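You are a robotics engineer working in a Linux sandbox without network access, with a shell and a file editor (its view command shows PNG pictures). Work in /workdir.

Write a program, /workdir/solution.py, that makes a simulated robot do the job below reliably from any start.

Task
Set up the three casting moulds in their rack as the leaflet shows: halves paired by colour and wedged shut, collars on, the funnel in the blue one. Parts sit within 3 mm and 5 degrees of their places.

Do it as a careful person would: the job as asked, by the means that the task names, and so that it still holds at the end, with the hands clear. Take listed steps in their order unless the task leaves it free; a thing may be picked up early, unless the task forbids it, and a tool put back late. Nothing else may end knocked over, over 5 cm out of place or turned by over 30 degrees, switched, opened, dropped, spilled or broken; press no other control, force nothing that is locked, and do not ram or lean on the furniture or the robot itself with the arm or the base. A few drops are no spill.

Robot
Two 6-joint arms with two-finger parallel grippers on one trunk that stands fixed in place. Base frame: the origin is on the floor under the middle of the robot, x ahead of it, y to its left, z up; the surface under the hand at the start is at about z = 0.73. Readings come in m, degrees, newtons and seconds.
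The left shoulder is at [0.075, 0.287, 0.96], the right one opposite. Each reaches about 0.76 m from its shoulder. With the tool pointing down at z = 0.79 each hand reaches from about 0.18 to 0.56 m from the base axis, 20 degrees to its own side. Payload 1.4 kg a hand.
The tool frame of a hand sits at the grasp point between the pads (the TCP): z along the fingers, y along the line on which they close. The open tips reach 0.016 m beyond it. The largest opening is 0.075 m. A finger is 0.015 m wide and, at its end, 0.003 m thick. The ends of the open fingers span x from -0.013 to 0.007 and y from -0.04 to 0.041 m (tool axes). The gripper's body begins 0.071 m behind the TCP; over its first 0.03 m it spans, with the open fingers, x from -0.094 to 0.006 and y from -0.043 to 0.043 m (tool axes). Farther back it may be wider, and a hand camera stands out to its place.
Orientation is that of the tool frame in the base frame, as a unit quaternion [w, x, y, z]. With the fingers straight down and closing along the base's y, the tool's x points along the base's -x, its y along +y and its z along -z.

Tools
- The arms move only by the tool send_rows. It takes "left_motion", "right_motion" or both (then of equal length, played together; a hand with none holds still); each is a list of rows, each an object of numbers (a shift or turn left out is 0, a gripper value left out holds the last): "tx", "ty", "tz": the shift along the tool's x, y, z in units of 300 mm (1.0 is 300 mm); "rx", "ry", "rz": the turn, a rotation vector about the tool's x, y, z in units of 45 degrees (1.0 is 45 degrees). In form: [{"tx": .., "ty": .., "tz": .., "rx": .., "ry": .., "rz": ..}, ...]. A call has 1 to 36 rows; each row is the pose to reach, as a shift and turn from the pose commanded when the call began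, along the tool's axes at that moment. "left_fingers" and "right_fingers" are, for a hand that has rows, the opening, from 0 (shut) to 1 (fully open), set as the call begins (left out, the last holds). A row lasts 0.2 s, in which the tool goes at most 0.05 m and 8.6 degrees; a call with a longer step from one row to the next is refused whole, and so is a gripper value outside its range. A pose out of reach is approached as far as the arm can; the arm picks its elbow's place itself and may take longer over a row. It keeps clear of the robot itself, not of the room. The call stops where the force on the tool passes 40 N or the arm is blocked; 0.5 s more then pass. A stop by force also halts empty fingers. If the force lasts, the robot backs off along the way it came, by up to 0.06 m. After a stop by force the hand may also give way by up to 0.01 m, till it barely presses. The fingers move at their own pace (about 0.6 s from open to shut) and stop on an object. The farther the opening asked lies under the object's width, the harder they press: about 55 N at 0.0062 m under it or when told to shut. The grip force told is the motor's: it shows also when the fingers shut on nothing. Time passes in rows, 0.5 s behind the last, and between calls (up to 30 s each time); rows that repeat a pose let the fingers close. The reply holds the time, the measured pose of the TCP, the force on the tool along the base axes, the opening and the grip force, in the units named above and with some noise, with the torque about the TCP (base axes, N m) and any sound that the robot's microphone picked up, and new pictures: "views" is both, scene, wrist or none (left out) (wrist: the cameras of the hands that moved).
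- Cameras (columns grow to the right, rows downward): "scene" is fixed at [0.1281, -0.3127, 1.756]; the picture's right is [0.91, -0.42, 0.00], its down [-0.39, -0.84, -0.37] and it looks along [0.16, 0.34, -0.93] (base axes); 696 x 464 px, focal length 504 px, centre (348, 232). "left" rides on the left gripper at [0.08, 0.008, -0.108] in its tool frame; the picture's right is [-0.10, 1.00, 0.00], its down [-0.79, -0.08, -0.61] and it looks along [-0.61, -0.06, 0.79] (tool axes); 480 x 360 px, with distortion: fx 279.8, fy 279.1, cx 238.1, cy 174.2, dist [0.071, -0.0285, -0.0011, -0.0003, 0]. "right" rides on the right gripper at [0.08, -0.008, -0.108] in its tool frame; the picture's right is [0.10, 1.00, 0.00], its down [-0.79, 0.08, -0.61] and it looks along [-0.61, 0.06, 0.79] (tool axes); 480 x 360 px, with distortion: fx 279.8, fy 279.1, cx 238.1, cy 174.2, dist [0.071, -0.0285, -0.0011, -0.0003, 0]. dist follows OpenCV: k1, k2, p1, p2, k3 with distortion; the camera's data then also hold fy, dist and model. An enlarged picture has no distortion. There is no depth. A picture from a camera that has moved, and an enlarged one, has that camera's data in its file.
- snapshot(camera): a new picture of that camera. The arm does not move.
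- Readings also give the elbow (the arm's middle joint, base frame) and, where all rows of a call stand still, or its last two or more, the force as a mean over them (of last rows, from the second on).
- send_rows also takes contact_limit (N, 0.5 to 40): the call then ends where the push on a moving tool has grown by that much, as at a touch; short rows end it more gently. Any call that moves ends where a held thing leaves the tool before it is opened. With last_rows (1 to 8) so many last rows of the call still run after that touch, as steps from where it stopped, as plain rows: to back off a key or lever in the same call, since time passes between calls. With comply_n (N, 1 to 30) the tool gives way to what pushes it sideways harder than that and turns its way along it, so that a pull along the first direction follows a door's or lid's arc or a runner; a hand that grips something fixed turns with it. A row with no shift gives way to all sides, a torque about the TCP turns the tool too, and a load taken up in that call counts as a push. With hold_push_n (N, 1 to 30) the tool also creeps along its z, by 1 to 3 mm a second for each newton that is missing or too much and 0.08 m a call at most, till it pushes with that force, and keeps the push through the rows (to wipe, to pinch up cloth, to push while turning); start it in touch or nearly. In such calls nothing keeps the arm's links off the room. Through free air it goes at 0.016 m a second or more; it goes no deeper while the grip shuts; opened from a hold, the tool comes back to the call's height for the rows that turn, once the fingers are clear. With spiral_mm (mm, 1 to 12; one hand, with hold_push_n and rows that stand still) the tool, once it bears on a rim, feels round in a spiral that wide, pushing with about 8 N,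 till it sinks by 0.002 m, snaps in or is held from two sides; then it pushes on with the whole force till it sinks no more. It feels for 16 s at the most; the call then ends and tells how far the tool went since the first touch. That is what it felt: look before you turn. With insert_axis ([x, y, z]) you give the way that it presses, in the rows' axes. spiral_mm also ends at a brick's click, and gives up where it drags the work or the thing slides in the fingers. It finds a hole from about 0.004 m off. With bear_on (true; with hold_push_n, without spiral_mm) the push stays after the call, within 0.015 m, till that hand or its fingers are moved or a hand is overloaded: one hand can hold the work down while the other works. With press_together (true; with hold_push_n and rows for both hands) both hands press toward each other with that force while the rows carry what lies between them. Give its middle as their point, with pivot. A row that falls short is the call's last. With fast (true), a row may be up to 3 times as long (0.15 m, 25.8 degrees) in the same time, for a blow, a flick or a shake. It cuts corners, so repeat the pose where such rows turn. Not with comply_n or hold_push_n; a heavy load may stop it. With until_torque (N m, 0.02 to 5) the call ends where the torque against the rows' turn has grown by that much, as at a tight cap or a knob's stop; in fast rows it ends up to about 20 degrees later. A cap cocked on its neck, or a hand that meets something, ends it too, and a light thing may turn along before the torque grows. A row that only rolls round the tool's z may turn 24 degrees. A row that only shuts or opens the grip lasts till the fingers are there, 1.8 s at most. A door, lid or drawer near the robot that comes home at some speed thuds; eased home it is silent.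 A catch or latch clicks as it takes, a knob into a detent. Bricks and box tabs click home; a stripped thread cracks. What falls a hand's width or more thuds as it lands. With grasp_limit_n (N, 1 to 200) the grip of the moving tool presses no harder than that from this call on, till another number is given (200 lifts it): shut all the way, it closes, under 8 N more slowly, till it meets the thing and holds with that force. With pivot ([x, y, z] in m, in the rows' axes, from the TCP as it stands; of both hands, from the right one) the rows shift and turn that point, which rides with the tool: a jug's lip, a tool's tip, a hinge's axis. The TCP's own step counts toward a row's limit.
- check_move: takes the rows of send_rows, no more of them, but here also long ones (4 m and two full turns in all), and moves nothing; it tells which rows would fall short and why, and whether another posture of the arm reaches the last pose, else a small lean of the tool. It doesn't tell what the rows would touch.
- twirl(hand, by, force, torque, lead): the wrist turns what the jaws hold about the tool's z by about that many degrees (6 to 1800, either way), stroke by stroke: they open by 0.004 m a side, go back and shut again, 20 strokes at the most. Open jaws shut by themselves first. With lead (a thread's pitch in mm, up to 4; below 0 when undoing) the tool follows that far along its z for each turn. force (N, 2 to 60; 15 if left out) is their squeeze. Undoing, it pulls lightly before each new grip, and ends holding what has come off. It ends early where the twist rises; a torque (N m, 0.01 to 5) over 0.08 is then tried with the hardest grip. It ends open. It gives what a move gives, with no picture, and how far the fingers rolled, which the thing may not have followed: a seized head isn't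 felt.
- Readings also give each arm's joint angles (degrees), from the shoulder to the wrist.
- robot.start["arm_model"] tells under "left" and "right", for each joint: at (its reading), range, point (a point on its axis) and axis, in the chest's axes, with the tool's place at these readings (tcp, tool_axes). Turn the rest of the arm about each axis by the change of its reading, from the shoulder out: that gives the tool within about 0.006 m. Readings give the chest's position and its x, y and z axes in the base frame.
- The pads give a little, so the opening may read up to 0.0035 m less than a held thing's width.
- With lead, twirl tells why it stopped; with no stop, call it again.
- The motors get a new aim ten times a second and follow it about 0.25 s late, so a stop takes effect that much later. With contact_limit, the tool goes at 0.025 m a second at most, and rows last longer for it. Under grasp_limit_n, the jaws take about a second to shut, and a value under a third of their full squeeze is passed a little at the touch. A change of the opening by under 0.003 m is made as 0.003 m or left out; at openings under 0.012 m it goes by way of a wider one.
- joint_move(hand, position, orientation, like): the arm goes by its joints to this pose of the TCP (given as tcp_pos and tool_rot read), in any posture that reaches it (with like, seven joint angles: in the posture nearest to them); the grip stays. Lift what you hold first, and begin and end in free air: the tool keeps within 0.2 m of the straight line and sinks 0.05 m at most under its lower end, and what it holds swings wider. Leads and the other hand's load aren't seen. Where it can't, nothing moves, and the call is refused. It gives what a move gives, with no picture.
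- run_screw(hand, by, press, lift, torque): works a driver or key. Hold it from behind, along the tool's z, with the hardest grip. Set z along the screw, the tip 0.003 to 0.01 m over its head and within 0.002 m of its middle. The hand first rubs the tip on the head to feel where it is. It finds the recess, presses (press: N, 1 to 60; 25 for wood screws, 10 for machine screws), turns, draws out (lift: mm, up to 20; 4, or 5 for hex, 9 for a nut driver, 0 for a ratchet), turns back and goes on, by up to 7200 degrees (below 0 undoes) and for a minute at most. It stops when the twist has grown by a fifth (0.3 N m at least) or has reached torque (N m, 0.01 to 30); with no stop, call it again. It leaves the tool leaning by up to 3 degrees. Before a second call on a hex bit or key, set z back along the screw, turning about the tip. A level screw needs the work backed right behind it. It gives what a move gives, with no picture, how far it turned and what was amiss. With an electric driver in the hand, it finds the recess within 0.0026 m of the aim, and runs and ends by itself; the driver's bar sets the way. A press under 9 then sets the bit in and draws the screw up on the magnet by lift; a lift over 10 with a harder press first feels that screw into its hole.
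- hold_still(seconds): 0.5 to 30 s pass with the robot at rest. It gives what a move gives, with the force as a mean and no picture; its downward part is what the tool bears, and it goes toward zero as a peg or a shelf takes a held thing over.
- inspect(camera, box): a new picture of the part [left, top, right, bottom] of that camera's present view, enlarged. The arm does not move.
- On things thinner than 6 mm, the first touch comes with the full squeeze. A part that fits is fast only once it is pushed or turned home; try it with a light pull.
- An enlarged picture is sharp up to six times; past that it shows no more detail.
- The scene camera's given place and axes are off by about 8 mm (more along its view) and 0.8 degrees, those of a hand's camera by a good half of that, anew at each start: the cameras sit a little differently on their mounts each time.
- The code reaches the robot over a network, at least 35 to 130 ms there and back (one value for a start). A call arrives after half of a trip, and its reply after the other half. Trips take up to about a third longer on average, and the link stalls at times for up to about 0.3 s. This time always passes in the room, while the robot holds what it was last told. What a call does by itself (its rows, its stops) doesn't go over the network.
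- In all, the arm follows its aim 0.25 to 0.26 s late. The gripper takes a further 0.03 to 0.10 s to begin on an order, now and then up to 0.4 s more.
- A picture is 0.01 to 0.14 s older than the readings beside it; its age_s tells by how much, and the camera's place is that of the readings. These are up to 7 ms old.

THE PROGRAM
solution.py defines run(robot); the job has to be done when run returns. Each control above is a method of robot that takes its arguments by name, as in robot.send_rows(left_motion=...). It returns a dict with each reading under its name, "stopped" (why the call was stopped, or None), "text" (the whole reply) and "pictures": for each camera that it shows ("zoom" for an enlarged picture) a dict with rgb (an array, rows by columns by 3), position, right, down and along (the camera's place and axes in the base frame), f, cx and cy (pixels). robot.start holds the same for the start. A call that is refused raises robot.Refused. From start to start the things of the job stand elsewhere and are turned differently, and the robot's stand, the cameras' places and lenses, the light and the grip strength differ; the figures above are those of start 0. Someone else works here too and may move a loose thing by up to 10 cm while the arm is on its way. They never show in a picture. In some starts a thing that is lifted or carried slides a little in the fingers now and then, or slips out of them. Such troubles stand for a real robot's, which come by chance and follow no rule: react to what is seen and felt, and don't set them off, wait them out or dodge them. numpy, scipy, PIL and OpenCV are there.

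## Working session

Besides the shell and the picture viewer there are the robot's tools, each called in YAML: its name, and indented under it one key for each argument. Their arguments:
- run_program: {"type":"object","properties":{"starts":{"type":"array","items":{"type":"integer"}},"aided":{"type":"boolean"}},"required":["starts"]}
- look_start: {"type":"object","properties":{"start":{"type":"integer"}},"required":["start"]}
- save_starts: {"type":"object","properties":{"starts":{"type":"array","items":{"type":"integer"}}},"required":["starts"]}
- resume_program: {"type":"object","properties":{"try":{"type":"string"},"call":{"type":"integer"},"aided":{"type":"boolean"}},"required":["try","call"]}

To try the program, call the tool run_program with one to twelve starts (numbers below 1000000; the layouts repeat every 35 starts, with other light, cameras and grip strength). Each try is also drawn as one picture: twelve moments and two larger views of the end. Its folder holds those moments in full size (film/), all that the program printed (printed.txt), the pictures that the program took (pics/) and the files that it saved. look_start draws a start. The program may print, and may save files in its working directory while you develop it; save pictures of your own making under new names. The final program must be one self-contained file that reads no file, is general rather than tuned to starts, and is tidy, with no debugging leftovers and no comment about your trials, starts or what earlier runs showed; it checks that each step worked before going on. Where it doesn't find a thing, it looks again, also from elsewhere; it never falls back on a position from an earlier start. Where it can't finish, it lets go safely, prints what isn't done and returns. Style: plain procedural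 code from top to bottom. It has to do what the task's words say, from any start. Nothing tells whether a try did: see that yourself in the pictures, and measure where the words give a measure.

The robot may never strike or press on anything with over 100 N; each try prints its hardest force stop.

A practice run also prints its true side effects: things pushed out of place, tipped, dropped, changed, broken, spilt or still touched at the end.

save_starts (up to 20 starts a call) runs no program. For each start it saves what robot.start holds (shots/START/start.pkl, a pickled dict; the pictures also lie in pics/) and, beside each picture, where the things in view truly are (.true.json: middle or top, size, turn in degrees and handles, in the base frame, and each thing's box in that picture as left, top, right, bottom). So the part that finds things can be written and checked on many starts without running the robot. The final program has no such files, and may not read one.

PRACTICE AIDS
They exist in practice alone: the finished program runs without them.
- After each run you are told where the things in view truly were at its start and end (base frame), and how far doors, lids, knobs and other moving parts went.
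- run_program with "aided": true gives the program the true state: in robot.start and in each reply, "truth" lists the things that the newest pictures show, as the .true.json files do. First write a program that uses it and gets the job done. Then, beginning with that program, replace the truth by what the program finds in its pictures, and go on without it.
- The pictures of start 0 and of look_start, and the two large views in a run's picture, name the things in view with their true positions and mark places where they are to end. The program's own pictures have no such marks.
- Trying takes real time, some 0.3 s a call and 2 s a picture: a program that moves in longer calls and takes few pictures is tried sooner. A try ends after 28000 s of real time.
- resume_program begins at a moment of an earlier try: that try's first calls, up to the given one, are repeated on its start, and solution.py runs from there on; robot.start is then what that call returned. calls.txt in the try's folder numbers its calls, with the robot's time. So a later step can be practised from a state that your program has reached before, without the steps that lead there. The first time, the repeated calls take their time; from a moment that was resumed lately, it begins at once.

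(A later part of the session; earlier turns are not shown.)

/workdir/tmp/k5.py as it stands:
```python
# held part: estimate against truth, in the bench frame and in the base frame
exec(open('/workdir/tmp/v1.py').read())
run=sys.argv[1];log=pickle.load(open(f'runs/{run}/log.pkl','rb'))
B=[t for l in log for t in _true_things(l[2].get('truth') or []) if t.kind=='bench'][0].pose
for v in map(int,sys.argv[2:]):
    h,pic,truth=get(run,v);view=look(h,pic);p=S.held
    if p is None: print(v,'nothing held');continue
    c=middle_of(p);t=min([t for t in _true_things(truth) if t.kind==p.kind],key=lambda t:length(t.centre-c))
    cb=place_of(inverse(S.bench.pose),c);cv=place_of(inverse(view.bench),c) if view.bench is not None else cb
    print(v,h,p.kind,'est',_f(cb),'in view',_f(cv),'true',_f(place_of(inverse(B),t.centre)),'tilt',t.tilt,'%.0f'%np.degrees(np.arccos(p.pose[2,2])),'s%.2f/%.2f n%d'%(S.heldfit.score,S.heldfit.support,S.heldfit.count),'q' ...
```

```bash
cd /workdir && cat src/p7_handling.py
```

```text
# ---------------------------------------------------------------- picking and placing

def is_seen(part, view):
    return part.seen_in == view.number and any(part is other for other in S.parts)


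def same_turn(part, pose, like):
    """A round part may be taken as turned any way about its axis: the way nearest to like."""
    if not SHAPES[part.kind].axial:
        return pose
    return pose @ turn("z", heading(inverse(pose) @ like))


def posture_for(hand, tool):
    q = joints_for(hand, tool)
    if joint_room(as_read(hand, q)) < 0.5:
        raise Trouble(f"the {hand} arm does not reach there")
    return q


def settle_at(hand, tool, back):
    """Brings the tool to a pose close by.  The joints stick, so it first draws back and then takes a run at it."""
    goal, now = posture_for(hand, tool), joints_now(hand)
    away = posture_for(hand, back @ tool) - goal
    away = np.where(abs(away) > 0.8, away, np.where(abs(away) > 0.25, np.sign(away), np.sign(now - goal)) * 0.8)
    away[abs(now - goal) + abs(posture_for(hand, back @ tool) - goal) < 0.08] = 0
    send(hand, [aim_for(hand, goal + away, now)] * 2 + [aim_for(hand, goal, goal + away)] * 2, 0.008)
    _note("settle", hand, tool)  # dbg
    expect_at(hand, tool)
    S.trim[hand] += 0.4 * np.clip(goal - joints_now(hand), -0.6, 0.6)


def pick(move):
    """Closes in on a part, looking again on the way, and lifts it.  False if it is no longer where it was."""
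    part, hand, opening = move.part, move.hand, opening_for(move.width)
    planned = S.bench.pose @ move.start
    tool = planned @ move.entry
    part.penalties[max(0, move.number - 1):move.number + 2] += 0.5
    standoff = free_run(hand, tool, -tool[:3, 2], opening, obstacles(part))
    travel(hand, posture_for(hand, tool @ shift(z=-standoff)), opening)
    for back in (min(0.035, standoff - 0.012), 0.0):
        view = look(hand)
        if not any(part is other for other in S.parts) or part.misses:
            part.eyes = part.eyes[:1]
            return False
        pose = same_turn(part, part.fit.pose if is_seen(part, view) else part.pose, planned)
        change = change_between(planned, pose, SHAPES[part.kind].middle)
        tool = pose @ move.entry
        gap = arm_gaps(hand, posture_for(hand, tool), opening, obstacles(part))
        _pick(move, back, is_seen(part, view), change, gap)  # dbg
        if length(change[3:]) > 0.015 or length(change[:3]) > 0.2 or gap < -0.003:
            return False
        glide(hand, tool @ shift(z=-back), 0.012)
        expect_at(hand, tool @ shift(z=-back))
    set_fingers(hand, 0, grasp_limit_n=SQUEEZE[part.kind])
    send(hand, [S.aim[hand]] * 3)
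    _gripped(move)  # dbg
    if abs(S.opening[hand] + 0.001 - move.width) > 0.005:
        raise Trouble(f"the fingers did not close on the {part.kind} as planned")
    part.hand, part.width, part.grip, S.held = hand, S.opening[hand], inverse(move.grasp), part
    glide(hand, shift(z=free_run(hand, tool, (0, 0, 1), move.width, obstacles(part))) @ tool_now(hand))
    check_hold(hand)
    return True


def check_hold(hand):
    """Looks at the held part; it is a Trouble if it has slipped out."""
    if S.opening[hand] < S.held.width - 0.006:
        raise Trouble(f"the {S.held.kind} slipped from the fingers")
    return look(hand)


def seat_in_view(view, step, end):
    """Where the held part has to go, as it appears in a view: parts follow the ones that they sit on."""
    bench = S.bench.pose if view.bench is None else view.bench
    seat = bench @ end

    def appears(name):
        part = step_of(name, step.colour).part
        return part.fit.pose if is_seen(part, view) and part.fit.weakest > 0.3 else bench @ on_bench(part.pose)

    if step is None or step.name == "back half":
        return seat
    if step.name == "front half":
        side = (inverse(bench) @ appears("back half"))[1, 3] - end[1, 3]
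        return bench @ shift(0, np.clip(0.5 * side, -0.0006, 0.0006)) @ end
    if step.name == "wedge":
        face = place_of(inverse(bench) @ appears("front half"), (-0.014, 0, 0.07))[0]
        return bench @ shift(max(face - 0.0025, (face - 0.0285) / 2) - end[0, 3]) @ end
    hole = place_of(appears("collar"), (0, 0, 0.026)) if step.name == "funnel" else \
        np.mean([place_of(appears(name), (0.014, 0, 0.085)) for name in ("back half", "front half")], 0)
    return shift(*(hole - seat[:3, 3])[:2]) @ seat


def error_to(part, pose):
    """How far the held part is from a pose: its turn in degrees, and the shift of its origin along the bench's axes."""
    change = change_between(part.pose, same_turn(part, pose, part.pose), (0, 0, 0))
    return np.degrees(length(change[:3])), change[3:] @ S.bench.pose[:3, :3]


def tool_for(part, pose, like):
    return same_turn(part, pose, like) @ inverse(part.grip)


def along_bench(x, z):
    return shift(*S.bench.pose[:3, 0] * x + (0, 0, z))


# For each kind of seat: the level of its mouth, the play allowed there in x and y, and the offset in x there and above.
SEATS = {"back half": (RIB_Z, 0.0018, 0.0007, -0.003, -0.006), "front half": (RIB_Z, 0.0012, 0.0007, -0.005, -0.0085),
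         "wedge": (0.062, 0.0012, 0.001, 0, -0.008), "collar": (MOULD_Z, 0.0007, 0.0007, 0, 0), "funnel": (0.123, 0.001, 0.001, 0, 0),
         "holder": (0.024, 0.0015, 0.0015, 0, 0), "board": (0.008, 0.004, 0.004, 0, 0)}


def find_seat(move, step):
    return seat_in_view(check_hold(move.hand), step, move.end)


def line_up(move, step, seat, hover, play):
    """Brings the held part to a point over its seat, correcting until the picture shows it there."""
    part, hand = move.part, move.hand
    for attempt in range(6):
        settle_at(hand, tool_for(part, hover @ seat, S.bench.pose @ move.end), shift(z=0.006))
        seat = find_seat(move, step)
        angle, error = error_to(part, hover @ seat)
        _lined(step, angle, *error)  # dbg
        if (abs(error[:2]) < np.array(play) * (1 + 0.2 * attempt)).all() and angle < 2.5:
            break
    return seat


def seat_name(move, step):
    stands = move.end[2, 2] > 0.99
    return step.name if step else "holder" if stands and move.part.kind in ("wedge", "funnel") else "board"


def lower_into_seat(move, step):
    """Lines the held part up over its seat and lowers it; where it catches, lifts it and tries again."""
    part, hand, like = move.part, move.hand, S.bench.pose @ move.end
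    mouth, *play, offset, wide = SEATS[seat_name(move, step)]
    bottom = transform(move.end, SHAPES[part.kind].corners)[:, 2].min()
    mouth = max(mouth, bottom + 0.008)
    height, top = mouth + 0.006 - bottom, max(mouth + 0.04, MOULD_Z + 0.015) - bottom
    if not step:
        top = min(top, free_run(hand, tool_for(part, like, like), (0, 0, 1), move.width, obstacles(part)))
    travel(hand, posture_for(hand, tool_for(part, along_bench(wide, top) @ like, like)))
    seat = find_seat(move, step)
    if part.kind == "wedge" and step:
        drop = [z for z in np.arange(-0.009, 0.02, 0.002) if room_at(move, shift(z=z) @ seat) > 0.002]
        move.end, height = shift(z=min(drop, default=0)) @ move.end, height - min(drop, default=0)
        seat = shift(z=min(drop, default=0)) @ seat
    if room_at(move, seat) < -0.002:
        raise Trouble(f"the {part.kind} sits badly in the fingers")
    for level in [level for level in (top - 0.01, height + 0.012) if height < level < top]:
        tool = tool_for(part, along_bench(wide, level) @ seat, like)
        glide(hand, tool, 0.012)
        expect_at(hand, tool)
    for attempt in range(5):
        seat = line_up(move, step, seat, along_bench(offset, height), play)
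        stop_short = 0.002 if offset else -0.001 if step else -0.003
        glide(hand, shift(z=error_to(part, seat)[1][2] + stop_short) @ tool_now(hand), 0.005)
        seat = find_seat(move, step)
        angle, error = error_to(part, seat)
        _lowered(step, angle, *error)  # dbg
        if -error[2] < (max(0.004, min(0.006, height - 0.01) + stop_short) if step else 0.011):
            return seat
        glide(hand, shift(z=0.008) @ tool_now(hand), 0.008)
    raise Trouble(f"the {part.kind} does not go into its seat")


def room_at(move, pose):
    """The room round the hand, shut and opened, when the held part is at a pose."""
    q = posture_for(move.hand, tool_for(move.part, pose, S.bench.pose @ move.end))
    return min(arm_gaps(move.hand, q, move.width + play, obstacles(move.part)) for play in (-0.002, opening_for(move.width) - move.width))


def let_go(hand):
    """Opens the fingers a little and draws the hand back along them."""
    S.held = None
    set_fingers(hand, S.opening[hand] + PLAY_ROOM - 0.002, grasp_limit_n=200)
    tool = tool_now(hand)
    distance = free_run(hand, tool, -tool[:3, 2], S.opening[hand], TRUNK + solids_of([S.bench]))
    glide(hand, tool @ shift(z=-min(distance, SHORT_RUN)), 0.008)
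    if distance > SHORT_RUN + 0.005:
        glide(hand, tool @ shift(z=-distance))


def doubt(part):
    """Widens the belief about a part that has been touched."""
    angles, shifts = ((5, 1.5, 1.5), (0.0015, 0.003, 0.005)) if part.kind == "wedge" and part.step else ([2.5] * 3, [0.0025] * 3)
    part.spread, part.misses, part.checks = np.linalg.inv(belief(angles, shifts, S.bench.pose)), 0, 0


def place(move, step):
    """Sets the held part down.  A half is pushed against the back on its last way down, a wedge is centred."""
    part, hand = move.part, move.hand
    seat = lower_into_seat(move, step)
    if step and part.kind == "half":
        for sink, push in ((0.001, 2), (-0.001, 4)):
            x, _, z = error_to(part, seat)[1]
            glide(hand, along_bench(x, z + sink) @ tool_now(hand), 0.003, push * S.bench.pose[:3, 0])
            _pushed(hand, step, move)  # dbg
    for _ in range(4 if step and part.kind in ("wedge", "funnel") else 0):
        x, y, _ = error_to(part, seat)[1]
        if np.hypot(x * (part.kind == "funnel"), y) < 0.001:
            break
        glide(hand, shift(*S.bench.pose[:3, :2] @ (x, y)) @ tool_now(hand), 0.003)
        seat = find_seat(move, step)
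        _lowered(step, error_to(part, seat)[0], *error_to(part, seat)[1])  # dbg
    relax(hand)
    end = shift(z=0.005) @ step.pose if step and part.kind == "wedge" else move.end
    part.pose = same_turn(part, S.bench.pose @ end, part.pose)
    if step:
        step.part, part.step, step.presses = part, step, 0
    doubt(part)
    let_go(hand)
    look(hand)


def bring_fingertips(hand, lean, part, find_spot):
    """Looks at a part from above a spot on it, and brings the closed fingertips close over that spot."""
    tool = shift(*find_spot(part)) @ lean
    height = free_run(hand, tool, (0, 0, 1), OPEN, obstacles(part))
    travel(hand, posture_for(hand, shift(z=max(height, 0.06)) @ tool), OPEN if height > 0.06 else 0.03)
    view = look(hand)
    if part.misses and not part.step:
        raise Trouble(f"the {part.kind} is not where it was")
    spot = find_spot(SimpleNamespace(kind=part.kind, pose=part.fit.pose) if is_seen(part, view) else part)
    set_fingers(hand, 0)
    glide(hand, shift(*spot + (0, 0, 0.02)) @ lean)
    settle_at(hand, shift(*spot + (0, 0, 0.012)) @ lean, shift(z=0.006))
    return spot


def lift_fingertips(hand, part):
    relax(hand)
    tool = tool_now(hand)
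    glide(hand, shift(z=0.025) @ tool, 0.008)
    glide(hand, shift(z=0.06) @ tool)
    if arm_gaps(hand, joints_now(hand), OPEN, obstacles(part)) > 0.005:
        set_fingers(hand, OPEN)
    look(hand)


def drag(plan):
    """Draws a lying part along the board under the closed fingertips."""
    part, hand = plan.part, plan.hand
    spot = bring_fingertips(hand, plan.lean, part, top_of)
    glide(hand, shift(*spot - (0, 0, 0.007)) @ plan.lean, 0.004)
    start = tool_now(hand)
    for leg in plan.legs:
        way = (shift(*leg) @ start - tool_now(hand))[:3, 3]
        if length(way) > 0.008:
            glide(hand, shift(*leg) @ start, 0.005, 2 * unit(way) - (0, 0, 3))
    part.pose = shift(*(tool_now(hand) - start)[:2, 3]) @ part.pose
    part.drags += 1
    part.spread, part.eyes = np.linalg.inv(belief((1, 1, 15), (0.008, 0.008, 0.001))), []
    lift_fingertips(hand, part)


def head_of(wedge):
    return place_of(wedge.pose, (-0.0105, 0, 0.07))


def press_wedge(step):
    """Pushes a wedge home with the closed fingertips."""
    wedge = step.part
    touch = plan_touch([head_of(wedge) - (0, 0, 0.004)], obstacles(wedge))
    if not touch:
        raise Trouble("no way to press the wedge")
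    hand, lean = touch
    spot = bring_fingertips(hand, lean, wedge, head_of)
    for push in (4, 8, 14, 20):
        spot[2] = min(spot[2], place_of(tool_now(hand), FINGERTIP)[2])
        glide(hand, shift(*spot - (0, 0, 0.001)) @ lean, 0.004, (0, 0, -push))
        _pressed(hand, spot, push)  # dbg
    step.presses += 1
    wedge.pose = S.bench.pose @ shift(0, on_bench(wedge.pose)[1, 3] - step.pose[1, 3]) @ step.pose
    for name in ("back half", "front half", "wedge"):
        doubt(step_of(name, step.colour).part)
    lift_fingertips(hand, wedge)


# ---------------------------------------------------------------- checking and mending

# How far a part may be off its place: in x, y and z, and in degrees.
LIMITS = {"back half": (0.004, 0.003, 0.004, 6), "front half": (0.004, 0.003, 0.004, 6), "loose wedge": (0.008, 0.0022, 0.04, 6),
          "wedge": (0.0035, 0.0027, 0.004, 4.5), "collar": (0.003, 0.003, 0.003, 4.5), "funnel": (0.0025, 0.0025, 0.0035, 4.5)}


def misplacement(step):
    """A placed part's errors and their uncertainties, as shares of its limits."""
    part = step.part
    change = change_between(step.pose, same_turn(part, on_bench(part.pose), step.pose), SHAPES[part.kind].middle)
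    axes = np.kron(np.eye(2), S.bench.pose[:3, :3])
    unsure = np.sqrt(np.diag(axes.T @ part.spread @ axes)) * (1, 1, not SHAPES[part.kind].axial, 1, 1, 1)
    *shifts, angle = LIMITS["loose wedge" if part.kind == "wedge" and not step.presses else step.name]
    limits = np.r_[[np.radians(angle)] * 3, shifts] * (1 + 0.1 * step.redone)
    return abs(change) / limits, unsure / limits


def check_step(step):
    """Looks at a placed part until it is clear whether it sits in its place."""
    part = step.part
    for looks in range(4):
        if looks:
            look_at_part(part)
        if step.part is None:
            return False
        error, unsure = misplacement(step)
        _done(step, error, unsure)  # dbg
        if not part.misses and ((error + unsure).max() < 1 or (error - 2 * unsure).max() > 1 and looks > 1):
            break
    return error.max() < 1 and is_sure(part)


def take_back(step):
    """Opens a step again whose part is misplaced or is found elsewhere; False if there is no way to do better."""
    part, S.upset = step.part, True
    if part and not is_sure(part):
        survey([part.kind], 12)
        if step.part and not is_sure(part) and is_complete(part.kind):
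            forget(part)
    elif part and step.redone < 4 and np.isfinite(plan_move(part, goal_of(step), True).cost):
        reopen(step)
    return step.part is None


def put_aside(part):
    """Puts the held part down at a free place, if need be just as it sits in the fingers."""
    hand, goal = part.hand, any_wayside(part)
    grasp = SimpleNamespace(tools=inverse(part.grip)[None], widths=np.array([part.width]))
    hanging = turn("z", np.arange(0, 360, 30)) @ DOWN @ part.grip
    hanging = shift(z=-transform(hanging[0], SHAPES[part.kind].corners)[:, 2].min()) @ hanging
    poses = np.concatenate([S.bench.pose @ shift(*spot) @ hanging for spot in free_spots(part)[:5]])
    places = [goal, SimpleNamespace(poses=poses, costs=5 + S.random.rand(len(poses)))]
    costs, numbers = best_access(grasp, places, obstacles(part), 0.001, [hand])
    if not np.isfinite(costs).any():
        raise Trouble(f"no free place for the {part.kind}")
    end = places[costs.argmin()].poses[numbers[costs.argmin(), 0]]
    place(SimpleNamespace(part=part, hand=hand, width=part.width, end=on_bench(end)), None)


def doubt_steps(reach):
    """Has those placed parts checked again that lie within this distance of a hand."""
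    for step in S.steps:
        if step.part and not step.firm and min(length(tool_now(hand)[:3, 3] - middle_of(step.part)) for hand in SIDE) < reach:
            step.done = False
            doubt(step.part)


def free_hands():
    """After a trouble: puts down what is still held and takes the hands out of the things."""
    for attempt in range(5):
        try:
            take_readings(S.robot.hold_still(seconds=1.0))
            if S.held and (S.opening[S.held.hand] < 0.004 or attempt == 4):
                forget(S.held)
                S.held, S.upset = None, True
            for hand in SIDE:
                near = obstacles(held_by(hand)) + [moved_solid(S.bench.pose, LOOSE_ZONE)]
                if held_by(hand):
                    if ball_gaps(transform(S.held.pose, outer_points(S.held.kind)), 0.0, near) < 0.01:
                        glide(hand, shift(z=0.05) @ tool_now(hand), 0.01)
                    look(hand)
                    put_aside(S.held)
                elif attempt == 4 or arm_gaps(hand, joints_now(hand), S.opening[hand], near) < 0.005:
                    let_go(hand)
            return
        except Trouble as trouble:
            print(trouble)


# ---------------------------------------------------------------- the job

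def title(step):
    return f"{step.name} of the {COLOUR_NAMES[step.colour]} mould"


def start_state(robot):
    S.__dict__.update(robot=robot, random=np.random.RandomState(0), table=0.73, read={}, play={}, opening={},
                      offset={hand: np.zeros(6) for hand in SIDE}, mount={hand: camera_mount(hand) for hand in SIDE},
                      mount_support=dict.fromkeys(SIDE, 0.0), aim_known=dict.fromkeys(SIDE, False), finger_mask={}, last_view={},
                      trim={hand: np.zeros(6) for hand in SIDE},
                      views=0, upset=False, sightings=[], bench=None, leaflet=None, held=None, parts=[],
                      interest=np.where(ON_BOARD, 1.0, 0.3), steps=leaflet_steps())
    take_readings(robot.start)
    S.aim = dict(S.read)


def next_step():
    """The first step that is open, leaving out a mould on which an earlier step has failed for good."""
    failed = []
    for step in S.steps:
        if not step.done and step.colour not in failed:
            if step.tries <= 12:
                return step
            failed.append(step.colour)
    return None


def work_on(step):
    """One go at a step: brings its part there if need be, and checks it."""
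    if step.part is None:
        step.tries += 1
        survey(COUNTS, 8)
        if not candidates(step):
            survey([step.kind], 16)
        move = choose_move(step)
        _move(step, move)  # dbg
        if move.legs is not None:
            return drag(move)
        if not pick(move):
            return back_away(move.hand, 0.06)
        place(move, step if move.final else None)
        if not move.final:
            return
    verdict = check_step(step)
    while step.kind == "wedge" and step.part and step.presses < 3 and (stands_high(step) if step.presses else verdict):
        press_wedge(step)
        verdict = check_step(step)
    if not verdict:
        print(f"{title(step)}: not in its place")
        if take_back(step):
            return
        if step.kind == "wedge" and not step.presses:
            return press_wedge(step)
    step.done, step.good = True, verdict
    for name in ("back half", "front half", "wedge") if step.kind == "wedge" else ():
        step_of(name, step.colour).firm = True


def stands_high(step):
    return on_bench(step.part.pose)[2, 3] > step.pose[2, 3] + 0.0028


def work_through_steps():
    while step := next_step():
        try:
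            work_on(step)
        except Trouble as trouble:
            print(f"{title(step)}: {trouble}")
            step.tries += step.part is not None
            doubt_steps(0.1)
            free_hands()


def run(robot):
    start_state(robot)
    try:
        get_bearings()
        survey(COUNTS, 24)
        _surveyed()  # dbg
        work_through_steps()
        doubt_steps(np.inf)
        work_through_steps()
        for hand in SIDE:
            travel(hand, PARKED)
    except Trouble as trouble:
        print(trouble)
    undone = [title(step) for step in S.steps if not (step.done and step.good)]
    print("Not done: " + ", ".join(undone) if undone else "All three moulds are set up.")
```

```bash
cd /workdir && cat dev/hooks.py dev/main.py dev/resume.py tmp/ed.py tmp/v1.py tmp/t.py; cat runs/020_start6/dbg.txt | cut -c1-220 | tail -70
```

```text
# ---- development hooks
import pickle as _pickle, time as _time
np.set_printoptions(precision=4,suppress=True,linewidth=200)
class _Log:
    def __init__(s,robot):
        s.r=robot;s.start=robot.start;s.Refused=robot.Refused;s.log=[];s.truth=robot.start.get('truth');s.note(None,{},robot.start)
    def note(s,name,k,r):
        m={x:v for x,v in r.items() if x not in ('pictures','text')}
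        m['pictures']={c:{x:v for x,v in p.items() if x!='rgb'} for c,p in (r.get('pictures') or {}).items()}
        if r.get('truth'): s.truth=r['truth']
        s.log.append((name,{x:v for x,v in k.items() if 'motion' not in x},m,dict(getattr(S,'aim',{}))))
    def __getattr__(s,name):
        def f(**k):
            r=getattr(s.r,name)(**k);s.note(name,k,r)
            if r.get('stopped') or 'out of reach' in r.get('text',''): print('  !!',len(s.log)-1,r.get('stopped'),[l for l in r['text'].split('\n') if 'reach' in l or 'stop' in l])
            return r
        return f
    def save(s): _pickle.dump(s.log,open('log.pkl','wb'))
def _true_things(truth,z0=.742):
    out=[]
    for t in truth:
        n=t['name'];c=np.array(t['centre'],float)
        kind='half' if 'half' in n else 'wedge' if 'wedge' in n else 'collar' if 'collar' in n else 'funnel' if 'funnel' in n else 'bench' if 'rack' in n else 'leaflet' if 'leaflet' in n else None
        if kind is None: continue
        T=shift(*c)@turn('z',t['yaw']+90)
        T={'half':T@turn('z',180)@shift(-.0015,0,-.0425),'wedge':T@shift(.009,0,-.035),'collar':T@shift(z=-.013),'funnel':T@shift(z=-.03),'bench':T@shift(z=-.035),'leaflet':T@shift(-.095,0,-.133)}[kind]
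        col={'b':BLUE,'g':GREEN,'y':YELLOW}[n[0]] if kind=='half' else None
        out.append(SimpleNamespace(kind=kind,pose=T,colour=col,centre=c,tilt=t['tilt'],yaw=t['yaw']))
    return out

def _p(*a): print('[%d v%d]'%(len(S.robot.log)-1,S.views),*a) if hasattr(S,'robot') else None
def _f(v,k=1e3): return '('+' '.join('%.1f'%(x*k) for x in v)+')'
_RES=[]
def _note(kind,hand,tool):
    e=change_between(tool,tool_now(hand),(0,0,0));_RES.append((kind,e,joints_now(hand)-joints_for(hand,tool)))
def _tracked(view,part,fit,seen): pass
def _held(view,fit): S.heldfit=fit
def _pick(move,back,seen,change,gap): _p('  pick',back,'seen %.2f'%move.part.fit.score if seen else 'UNSEEN',_f(change[3:]),'%.1fdeg'%np.degrees(length(change[:3])),'gap %.1f'%(gap*1e3))
def _gripped(move): _p('  grip %.1f of %.1f, %.0fN'%(S.opening[move.hand]*1e3,move.width*1e3,S.reply[move.hand+'_grasp_force']),'res',_f(_RES[-1][1][3:]))
def _lined(step,angle,x,y,z): _p('  lined %.1fdeg'%angle,_f((x,y,z)),'res',_f(_RES[-1][1][3:]),'held %.2f n%d'%(S.heldfit.score,S.heldfit.count),'bench' if S.last_view[S.held.hand].bench is not None else 'NOBENCH')
def _lowered(step,angle,x,y,z): _p('  lowered %.1fdeg'%angle,_f((x,y,z)),'res',_f(_RES[-1][1][3:]),'F',S.reply[S.held.hand+'_ft_force'],'held %.2f'%S.heldfit.score)
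def _pushed(hand,step,move): _p('  pushed res',_f(_RES[-1][1][3:]),'F',S.reply[hand+'_ft_force'])
def _pressed(hand,spot,depth): _p('  pressed',depth,'res',_f(_RES[-1][1][3:]),'F',S.reply[hand+'_ft_force'])
def _move(step,m):
    if m.legs is not None: return _p(step.name,'DRAG cost ',m.hand,_f(m.legs[0]),_f(m.legs[1]))
    _p(step.name,COLOUR_NAMES[step.colour],m.hand,'final' if m.final else 'VIA '+_f(m.end[:3,3]),'cost %.1f'%m.cost,'from',_f(m.start[:3,3]),'w%.0f'%(m.width*1e3)+'~'*(not np.allclose(m.entry,m.grasp)),'tilt %.0f>%.0f'%tuple(np.degrees(np.arccos(np.clip(-(p@m.grasp)[2,2],-1,1))) for p in (m.start,m.end)))
def _surveyed(): _p('surveyed',len(S.parts),'parts',[k for k in COUNTS if not is_complete(k)],'leaflet',S.leaflet and S.leaflet.sure,'mount',S.mount_support)

import copy as _copy
_STATES=[];_look=look
def look(hand,picture=None):
    if hasattr(S,'robot'): _STATES.append((hand,len(S.robot.log),_pickle.dumps({k:v for k,v in vars(S).items() if k not in('robot','last_view','finger_mask','reply')})))
    return _look(hand,picture)
def _truth_near(p):
    th=_true_things(S.robot.truth or [])
    if th and not hasattr(S,'B'):
        B=[t for l in S.robot.log for t in _true_things(l[2].get('truth') or []) if t.kind=='bench']
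        if B: S.B=B[0].pose
    c=place_of(on_bench(p.pose),SHAPES[p.kind].middle);th=[t for t in th if t.kind==p.kind]
    if not th: return None
    t=min(th,key=lambda t:length(place_of(inverse(S.B),t.centre)-c));return inverse(S.B)@t.pose,t.tilt
def _done(step,error,unsure):
    p=step.part;e=change_between(step.pose,same_turn(p,on_bench(p.pose),step.pose),SHAPES[p.kind].middle);t=_truth_near(p)
    _p('  CHECK',step.name,COLOUR_NAMES[step.colour][0],_f(e[3:]),_f(e[:3],57.3),'e%.2f u%.2f'%(error.max(),unsure.max()),'s%.2f n%d'%(p.fit.score,p.fit.count) if p.seen_in==S.views else 'UNSEEN m%d'%p.misses,*(('TRUE',_f(change_between(step.pose,t[0],SHAPES[p.kind].middle)[3:]),t[1]) if t else ()))
_run=run
class _Abort(BaseException): pass
def run(robot):
    import traceback,builtins
    global print
    R=_Log(robot);out=open('dbg.txt','w');short=[]
    def print(*a):
        builtins.print(*a,file=out,flush=True)
        if not str(a[0]).startswith(('[','  !!')): short.append(' '.join(map(str,a))[:110])
        if not stop and (len(short)>5 or getattr(S,'views',0)>330): stop.append(1);raise _Abort
    stop=[]
    try: _run(R)
    except _Abort: short.append('ABORT')
    except Exception: stop.append(1);print(traceback.format_exc());short.append(traceback.format_exc()[-300:])
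    finally:
        stop.append(1);R.save();_pickle.dump(_STATES,open('states.pkl','wb'));_pickle.dump(_RES,open('res.pkl','wb'));print('cpu %.0f views %d troubles %d'%(_time.process_time(),S.views,len(short)-1))
        builtins.print('\n'.join(short[-3:]))
def _restore(robot,run,v):
    """state before look v of an earlier try; resume at the call number printed by tmp/r.py"""
    h,i,x=_pickle.load(open(f'/workdir/runs/{run}/states.pkl','rb'))[v-1]
    S.__dict__.update(_pickle.loads(x));S.robot=robot;S.last_view={};S.finger_mask={};S.views=0
    for k,s in enumerate(S.steps): s.layer=min(k//3,4)
    for p in S.parts:
        p.seen_in=-1;vars(p).setdefault('drags',0)
        if len(p.penalties)!=2*len(GRASPS[p.kind].tools): p.penalties=np.zeros(2*len(GRASPS[p.kind].tools))
    for hand in SIDE:
        pic=robot.snapshot(camera=hand)['pictures'][hand];o=S.opening[hand];S.opening[hand]=OPEN;view=hand_view(hand,pic);S.opening[hand]=o
        S.last_view[hand]=view;S.finger_mask[hand]=outline_mask(view,view.blockers[:-len(TRUNK)],20)
def sub(f,a,b,n=1):
    f='/workdir/src/'+{'1':'p1_frames','2':'p2_shapes','3':'p3_vision','4':'p4_motion','5':'p5_seeing','6':'p6_planning','7':'p7_handling'}[str(f)]+'.py'
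    s=open(f).read();assert s.count(a)>=1,(f,a);open(f,'w').write(s.replace(a,b) if n==0 else s.replace(a,b,n))
def fn(f,name,new):
    """replace the top-level function name"""
    import re
    f='/workdir/src/'+{'1':'p1_frames','2':'p2_shapes','3':'p3_vision','4':'p4_motion','5':'p5_seeing','6':'p6_planning','7':'p7_handling'}[str(f)]+'.py'
    s=open(f).read();i=s.index('\ndef '+name+'(')+1;m=re.search(r'\n\n\n(?=\S)',s[i:]);j=i+m.start() if m else len(s.rstrip('\n'))
    open(f,'w').write(s[:i]+new.strip('\n')+s[j:] if new else s[:i]+s[j:].lstrip('\n'))
# usage: v1.py run view1 view2 ...   montage of the views with the state after each look drawn in
exec(open('/workdir/dev/lib.py').read())
def get(run,v):
    st=pickle.load(open(f'runs/{run}/states.pkl','rb'));log=pickle.load(open(f'runs/{run}/log.pkl','rb'))
    h,i,s=st[v-1];S.__dict__.clear();S.__dict__.update(pickle.loads(s));S.last_view={};[vars(s).setdefault("firm",False) for s in S.steps]
    n=sum(1 for l in log[:i+1] if h in l[2]['pictures'])
    files=sorted(glob.glob(f'runs/{run}/pics/*_{h}.png'),key=lambda f:int(os.path.basename(f).split('_')[0]))
    pic=dict(log[i][2]['pictures'][h],rgb=np.array(Image.open(files[n-1]).convert('RGB')))
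    return h,pic,log[i][2].get('truth')
if __name__=='__main__' and 'v1' in sys.argv[0]:
    run=sys.argv[1];ims=[]
    for v in map(int,sys.argv[2:]):
        h,pic,truth=get(run,v);view=look(h,pic)
        items=[(SHAPES[p.kind],p.fit.pose if p.seen_in==view.number and p is not S.held else p.pose) for p in S.parts]
        ims.append((f'v{v} {h}',overlay(view,items,1)))
    mont(ims,'tmp/a.png',min(3,len(ims)))
class Run:
    def __init__(s,run):
        s.run=run;s.st=pickle.load(open(f'runs/{run}/states.pkl','rb'));s.log=pickle.load(open(f'runs/{run}/log.pkl','rb'))
        s.files={h:sorted(glob.glob(f'runs/{run}/pics/*_{h}.png'),key=lambda f:int(os.path.basename(f).split('_')[0])) for h in SIDE}
        s.cnt={h:np.cumsum([h in l[2]['pictures'] for l in s.log]) for h in SIDE}
        B=[t for l in s.log for t in _true_things(l[2].get('truth') or []) if t.kind=='bench'];s.B=B[0].pose if B else None
    def get(s,v):
        h,i,x=s.st[v-1];S.__dict__.clear();S.__dict__.update(pickle.loads(x));S.last_view={};[vars(t).setdefault("firm",False) for t in S.steps]
        i=min(i,len(s.log)-1) if v>2 else 0
        if h not in s.log[i][2]['pictures'] or s.cnt[h][i]>len(s.files[h]): return None
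        return h,dict(s.log[i][2]['pictures'][h],rgb=np.array(Image.open(s.files[h][s.cnt[h][i]-1]).convert('RGB'))),s.log[i][2].get('truth')
# usage: t.py run [first trouble number] [how many]: the lines that lead up to each trouble
import sys,re
L=[l.rstrip() for l in open(f'/workdir/runs/{sys.argv[1]}/dbg.txt')]
a=int(sys.argv[2]) if len(sys.argv)>2 else 0;n=int(sys.argv[3]) if len(sys.argv)>3 else 2;ctx=int(sys.argv[4]) if len(sys.argv)>4 else 4
T=[i for i,l in enumerate(L) if not l.startswith('[') and not l.startswith('  !!') and not l.startswith('cpu') and not l.startswith('All')]
print('==',sys.argv[1],len(T),'troubles');last=-1
for i in T[a:a+n]:
    mv=max([j for j in range(i) if ' cost ' in L[j]],default=-1)
    for j in sorted({mv,*range(i-ctx,i+1)}):
        if j>last and j>=0: print(L[j][:150]);last=j
[3 v1]   CHECK front half y (0.1 0.7 1.1) (-0.2 0.7 -0.3) e0.27 u0.47 s0.66 n138 TRUE (-0.0 1.0 -0.5) 0
[3 v1] wedge blue left final cost 1.9 from (-129.0 4.4 0.4) w40 tilt 0>0
[5 v2]   pick 0.035 seen 0.81 (0.3 -0.5 0.8) 0.5deg gap 18.6
[7 v3]   pick 0.0 seen 0.90 (0.4 -0.0 1.6) 0.5deg gap 18.5
[10 v3]   grip 39.3 of 40.0, 28N res (-0.3 -0.6 -0.5)
[18 v6]   lined 1.9deg (-0.6 0.3 -1.5) res (-0.6 -0.1 -0.6) held 0.78 n73 bench
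[20 v7]   lowered 0.6deg (0.9 -0.2 2.2) res (0.8 -0.2 -0.2) F [0.0, -0.2, 1.6] held 0.94
[25 v8]   CHECK wedge b (-0.3 0.6 3.9) (-2.0 0.0 0.0) e0.34 u0.54 s0.74 n61 TRUE (-0.5 0.0 3.0) 3
[31 v9]   pressed 4 res (-2.1 2.3 -1.2) F [-0.7, 0.1, 2.8]
[32 v9]   pressed 8 res (-2.0 2.3 0.5) F [-1.2, 1.2, 6.8]
[33 v9]   pressed 14 res (-2.2 2.4 0.1) F [-0.3, -0.1, 9.5]
[34 v9]   pressed 20 res (-2.2 2.4 -0.6) F [-1.0, -0.8, 14.7]
[39 v10]   CHECK wedge b (-0.9 -0.2 0.9) (-1.7 -0.1 -0.0) e0.38 u0.82 s0.85 n48 TRUE (-0.5 0.0 1.0) 2
[41 v11]   CHECK wedge b (-1.0 -0.1 1.1) (-1.7 -0.1 -0.1) e0.39 u0.72 s0.91 n23 TRUE (-0.5 0.0 1.0) 2
[41 v11] wedge green left final cost 2.3 from (-154.0 74.5 0.2) w40 tilt 0>0
[43 v12]   pick 0.035 seen 0.74 (0.9 -0.9 0.9) 0.5deg gap 16.1
[45 v13]   pick 0.0 seen 0.97 (1.3 -0.2 1.3) 0.6deg gap 16.6
[48 v13]   grip 39.3 of 40.0, 28N res (-0.4 -0.1 -0.8)
[56 v16]   lined 0.4deg (-0.6 0.6 0.2) res (0.4 -0.8 0.1) held 0.85 n72 bench
[58 v17]   lowered 0.2deg (-0.1 0.4 0.8) res (0.1 -0.0 -0.3) F [-0.8, 0.7, 1.0] held 0.79
[63 v18]   CHECK wedge g (-0.3 0.1 3.9) (-0.2 -0.2 0.0) e0.10 u1.08 s0.33 n30 TRUE (-0.5 -1.0 2.0) 1
[65 v19]   CHECK wedge g (-0.3 -0.1 3.3) (-0.4 -0.2 0.1) e0.08 u0.92 s0.69 n36 TRUE (-0.5 -1.0 2.0) 1
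[71 v20]   pressed 4 res (-1.0 1.8 -0.4) F [0.6, -2.0, 5.7]
[72 v20]   pressed 8 res (-1.3 1.9 0.3) F [0.3, -2.6, 5.9]
[73 v20]   pressed 14 res (-1.7 1.9 -0.4) F [-0.5, -0.5, 10.9]
[74 v20]   pressed 20 res (-2.1 2.0 -0.2) F [-4.1, 1.3, 16.2]
[79 v21]   CHECK wedge g (0.0 -0.3 0.0) (0.0 0.0 0.0) e0.11 u1.25 UNSEEN m0 TRUE (-0.5 -1.0 0.0) 0
[81 v22]   CHECK wedge g (0.0 -0.3 0.0) (0.0 0.0 -0.0) e0.11 u1.25 UNSEEN m0 TRUE (-0.5 -1.0 0.0) 0
[83 v23]   CHECK wedge g (0.0 -0.3 0.0) (0.0 0.0 -0.0) e0.11 u1.25 UNSEEN m0 TRUE (-0.5 -1.0 0.0) 0
[85 v24]   CHECK wedge g (0.0 -0.3 0.0) (0.0 0.0 -0.0) e0.11 u1.25 UNSEEN m0 TRUE (-0.5 -1.0 0.0) 0
[85 v24] wedge yellow right VIA (23.0 -128.6 111.9) cost 14.2 from (-138.0 -125.1 8.0) w40 tilt 9>9
[88 v25]   pick 0.035 seen 0.84 (1.6 5.2 1.8) 0.9deg gap 8.1
[90 v26]   pick 0.0 seen 0.85 (2.1 6.2 1.1) 1.2deg gap 7.2
[93 v26]   grip 39.3 of 40.0, 28N res (-0.9 -0.3 -0.6)
[101 v29]   lined 0.4deg (0.9 0.2 0.5) res (-0.4 -0.1 -0.4) held 0.94 n71 bench
[103 v30]   lowered 1.2deg (0.9 -0.1 -1.2) res (0.5 0.3 3.1) F [-0.7, -0.1, 3.0] held 0.93
[108 v31] wedge yellow left VIA (-154.0 -0.0 0.0) cost 8.3 from (22.2 -128.5 112.9) w40 tilt 64>18
[111 v32]   pick 0.035 UNSEEN (-0.0 0.0 0.2) 0.0deg gap 7.3
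[113 v33]   pick 0.0 seen 0.98 (-0.6 1.3 1.1) 0.5deg gap 8.7
[116 v33]   grip 39.3 of 40.0, 28N res (-0.4 1.5 -2.8)
[124 v36]   lined 0.2deg (-0.5 -0.9 1.2) res (0.2 -0.2 -0.7) held 0.81 n17 bench
[126 v37]   lowered 3.7deg (16.4 3.3 -16.9) res (-10.8 -2.0 24.5) F [-1.0, 0.3, 12.2] held 0.68
[129 v38]   lined 0.3deg (-3.4 -2.7 -2.5) res (1.0 0.5 -0.7) held 0.78 n16 bench
[131 v39]   lined 0.3deg (-0.8 -1.3 1.3) res (0.4 0.7 -0.8) held 0.82 n15 bench
[133 v40]   lowered 1.4deg (-6.7 3.3 3.6) res (3.9 -3.7 1.1) F [1.2, -0.2, 3.0] held 0.76
[138 v41] wedge yellow right final cost 3.2 from (-154.0 -0.0 0.0) w40 tilt 0>0
wedge of the yellow mould: no way to take a wedge
wedge of the yellow mould: no way to take a wedge
wedge of the yellow mould: no way to take a wedge
wedge of the yellow mould: no way to take a wedge
wedge of the yellow mould: no way to take a wedge
wedge of the yellow mould: no way to take a wedge
cpu 142 views 43 troubles 6
```

```bash
cd /workdir && python tmp/v1.py 020_start6 36 37 39 40 41 42 && python tmp/k5.py 020_start6 34 35 36 37 38 39 40
```

```text
34 left wedge est (2.7 -95.3 206.4) in view (2.7 -95.3 206.4) true (4.0 -96.0 207.0) tilt 81 80 s0.93/0.93 n17 q [ 44.  -0. 130. -12.  78.  -6.] off [-1.2  0.3 -0.1  3.5  2.  -1.2] bz (-5.8 11.0 1.7)
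35 left wedge est (-161.1 1.0 133.8) in view (-161.1 -1.0 133.2) true (-161.0 0.0 129.0) tilt 2 0 s0.89/0.89 n17 q [47. 23. 96. 72. 77. 48.] off [-1.2  0.3 -0.1  3.5  2.  -1.2] bz (-5.8 11.0 1.8)
36 left wedge est (-162.8 1.2 65.2) in view (-162.7 0.8 63.7) true (-162.0 1.0 60.0) tilt 3 0 s0.81/0.81 n17 q [ 48.  29. 105.  57.  77.  48.] off [-1.2  0.3 -0.1  3.5  2.  -1.2] bz (-5.8 11.0 1.8)
37 left wedge est (-176.4 -1.0 56.7) in view (-177.2 -2.7 52.4) true (-169.0 0.0 56.0) tilt 14 4 s0.68/0.68 n17 q [ 48.  30. 107.  56.  74.  48.] off [-1.2  0.3 -0.1  3.5  2.  -1.2] bz (-5.8 11.0 1.8)
38 left wedge est (-160.9 2.4 67.6) in view (-159.6 2.6 67.5) true (-151.0 4.0 68.0) tilt 18 0 s0.78/0.78 n16 q [ 47.  29. 104.  59.  77.  48.] off [-1.2  0.3 -0.1  3.5  2.  -1.2] bz (-5.8 11.0 1.9)
39 left wedge est (-163.6 0.6 64.1) in view (-162.2 1.2 63.6) true (-153.0 2.0 64.0) tilt 18 0 s0.82/0.82 n15 q [ 48.  29. 105.  58.  77.  49.] off [-1.2  0.3 -0.1  3.5  2.  -1.2] bz (-5.8 11.0 1.9)
40 left wedge est (-158.9 -3.8 32.6) in view (-157.1 -2.9 31.2) true (-148.0 -2.0 33.0) tilt 20 1 s0.76/0.76 n15 q [ 48.  32. 107.  51.  77.  49.] off [-1.2  0.3 -0.2  3.5  2.  -1.2] bz (-5.8 11.0 2.0)
```

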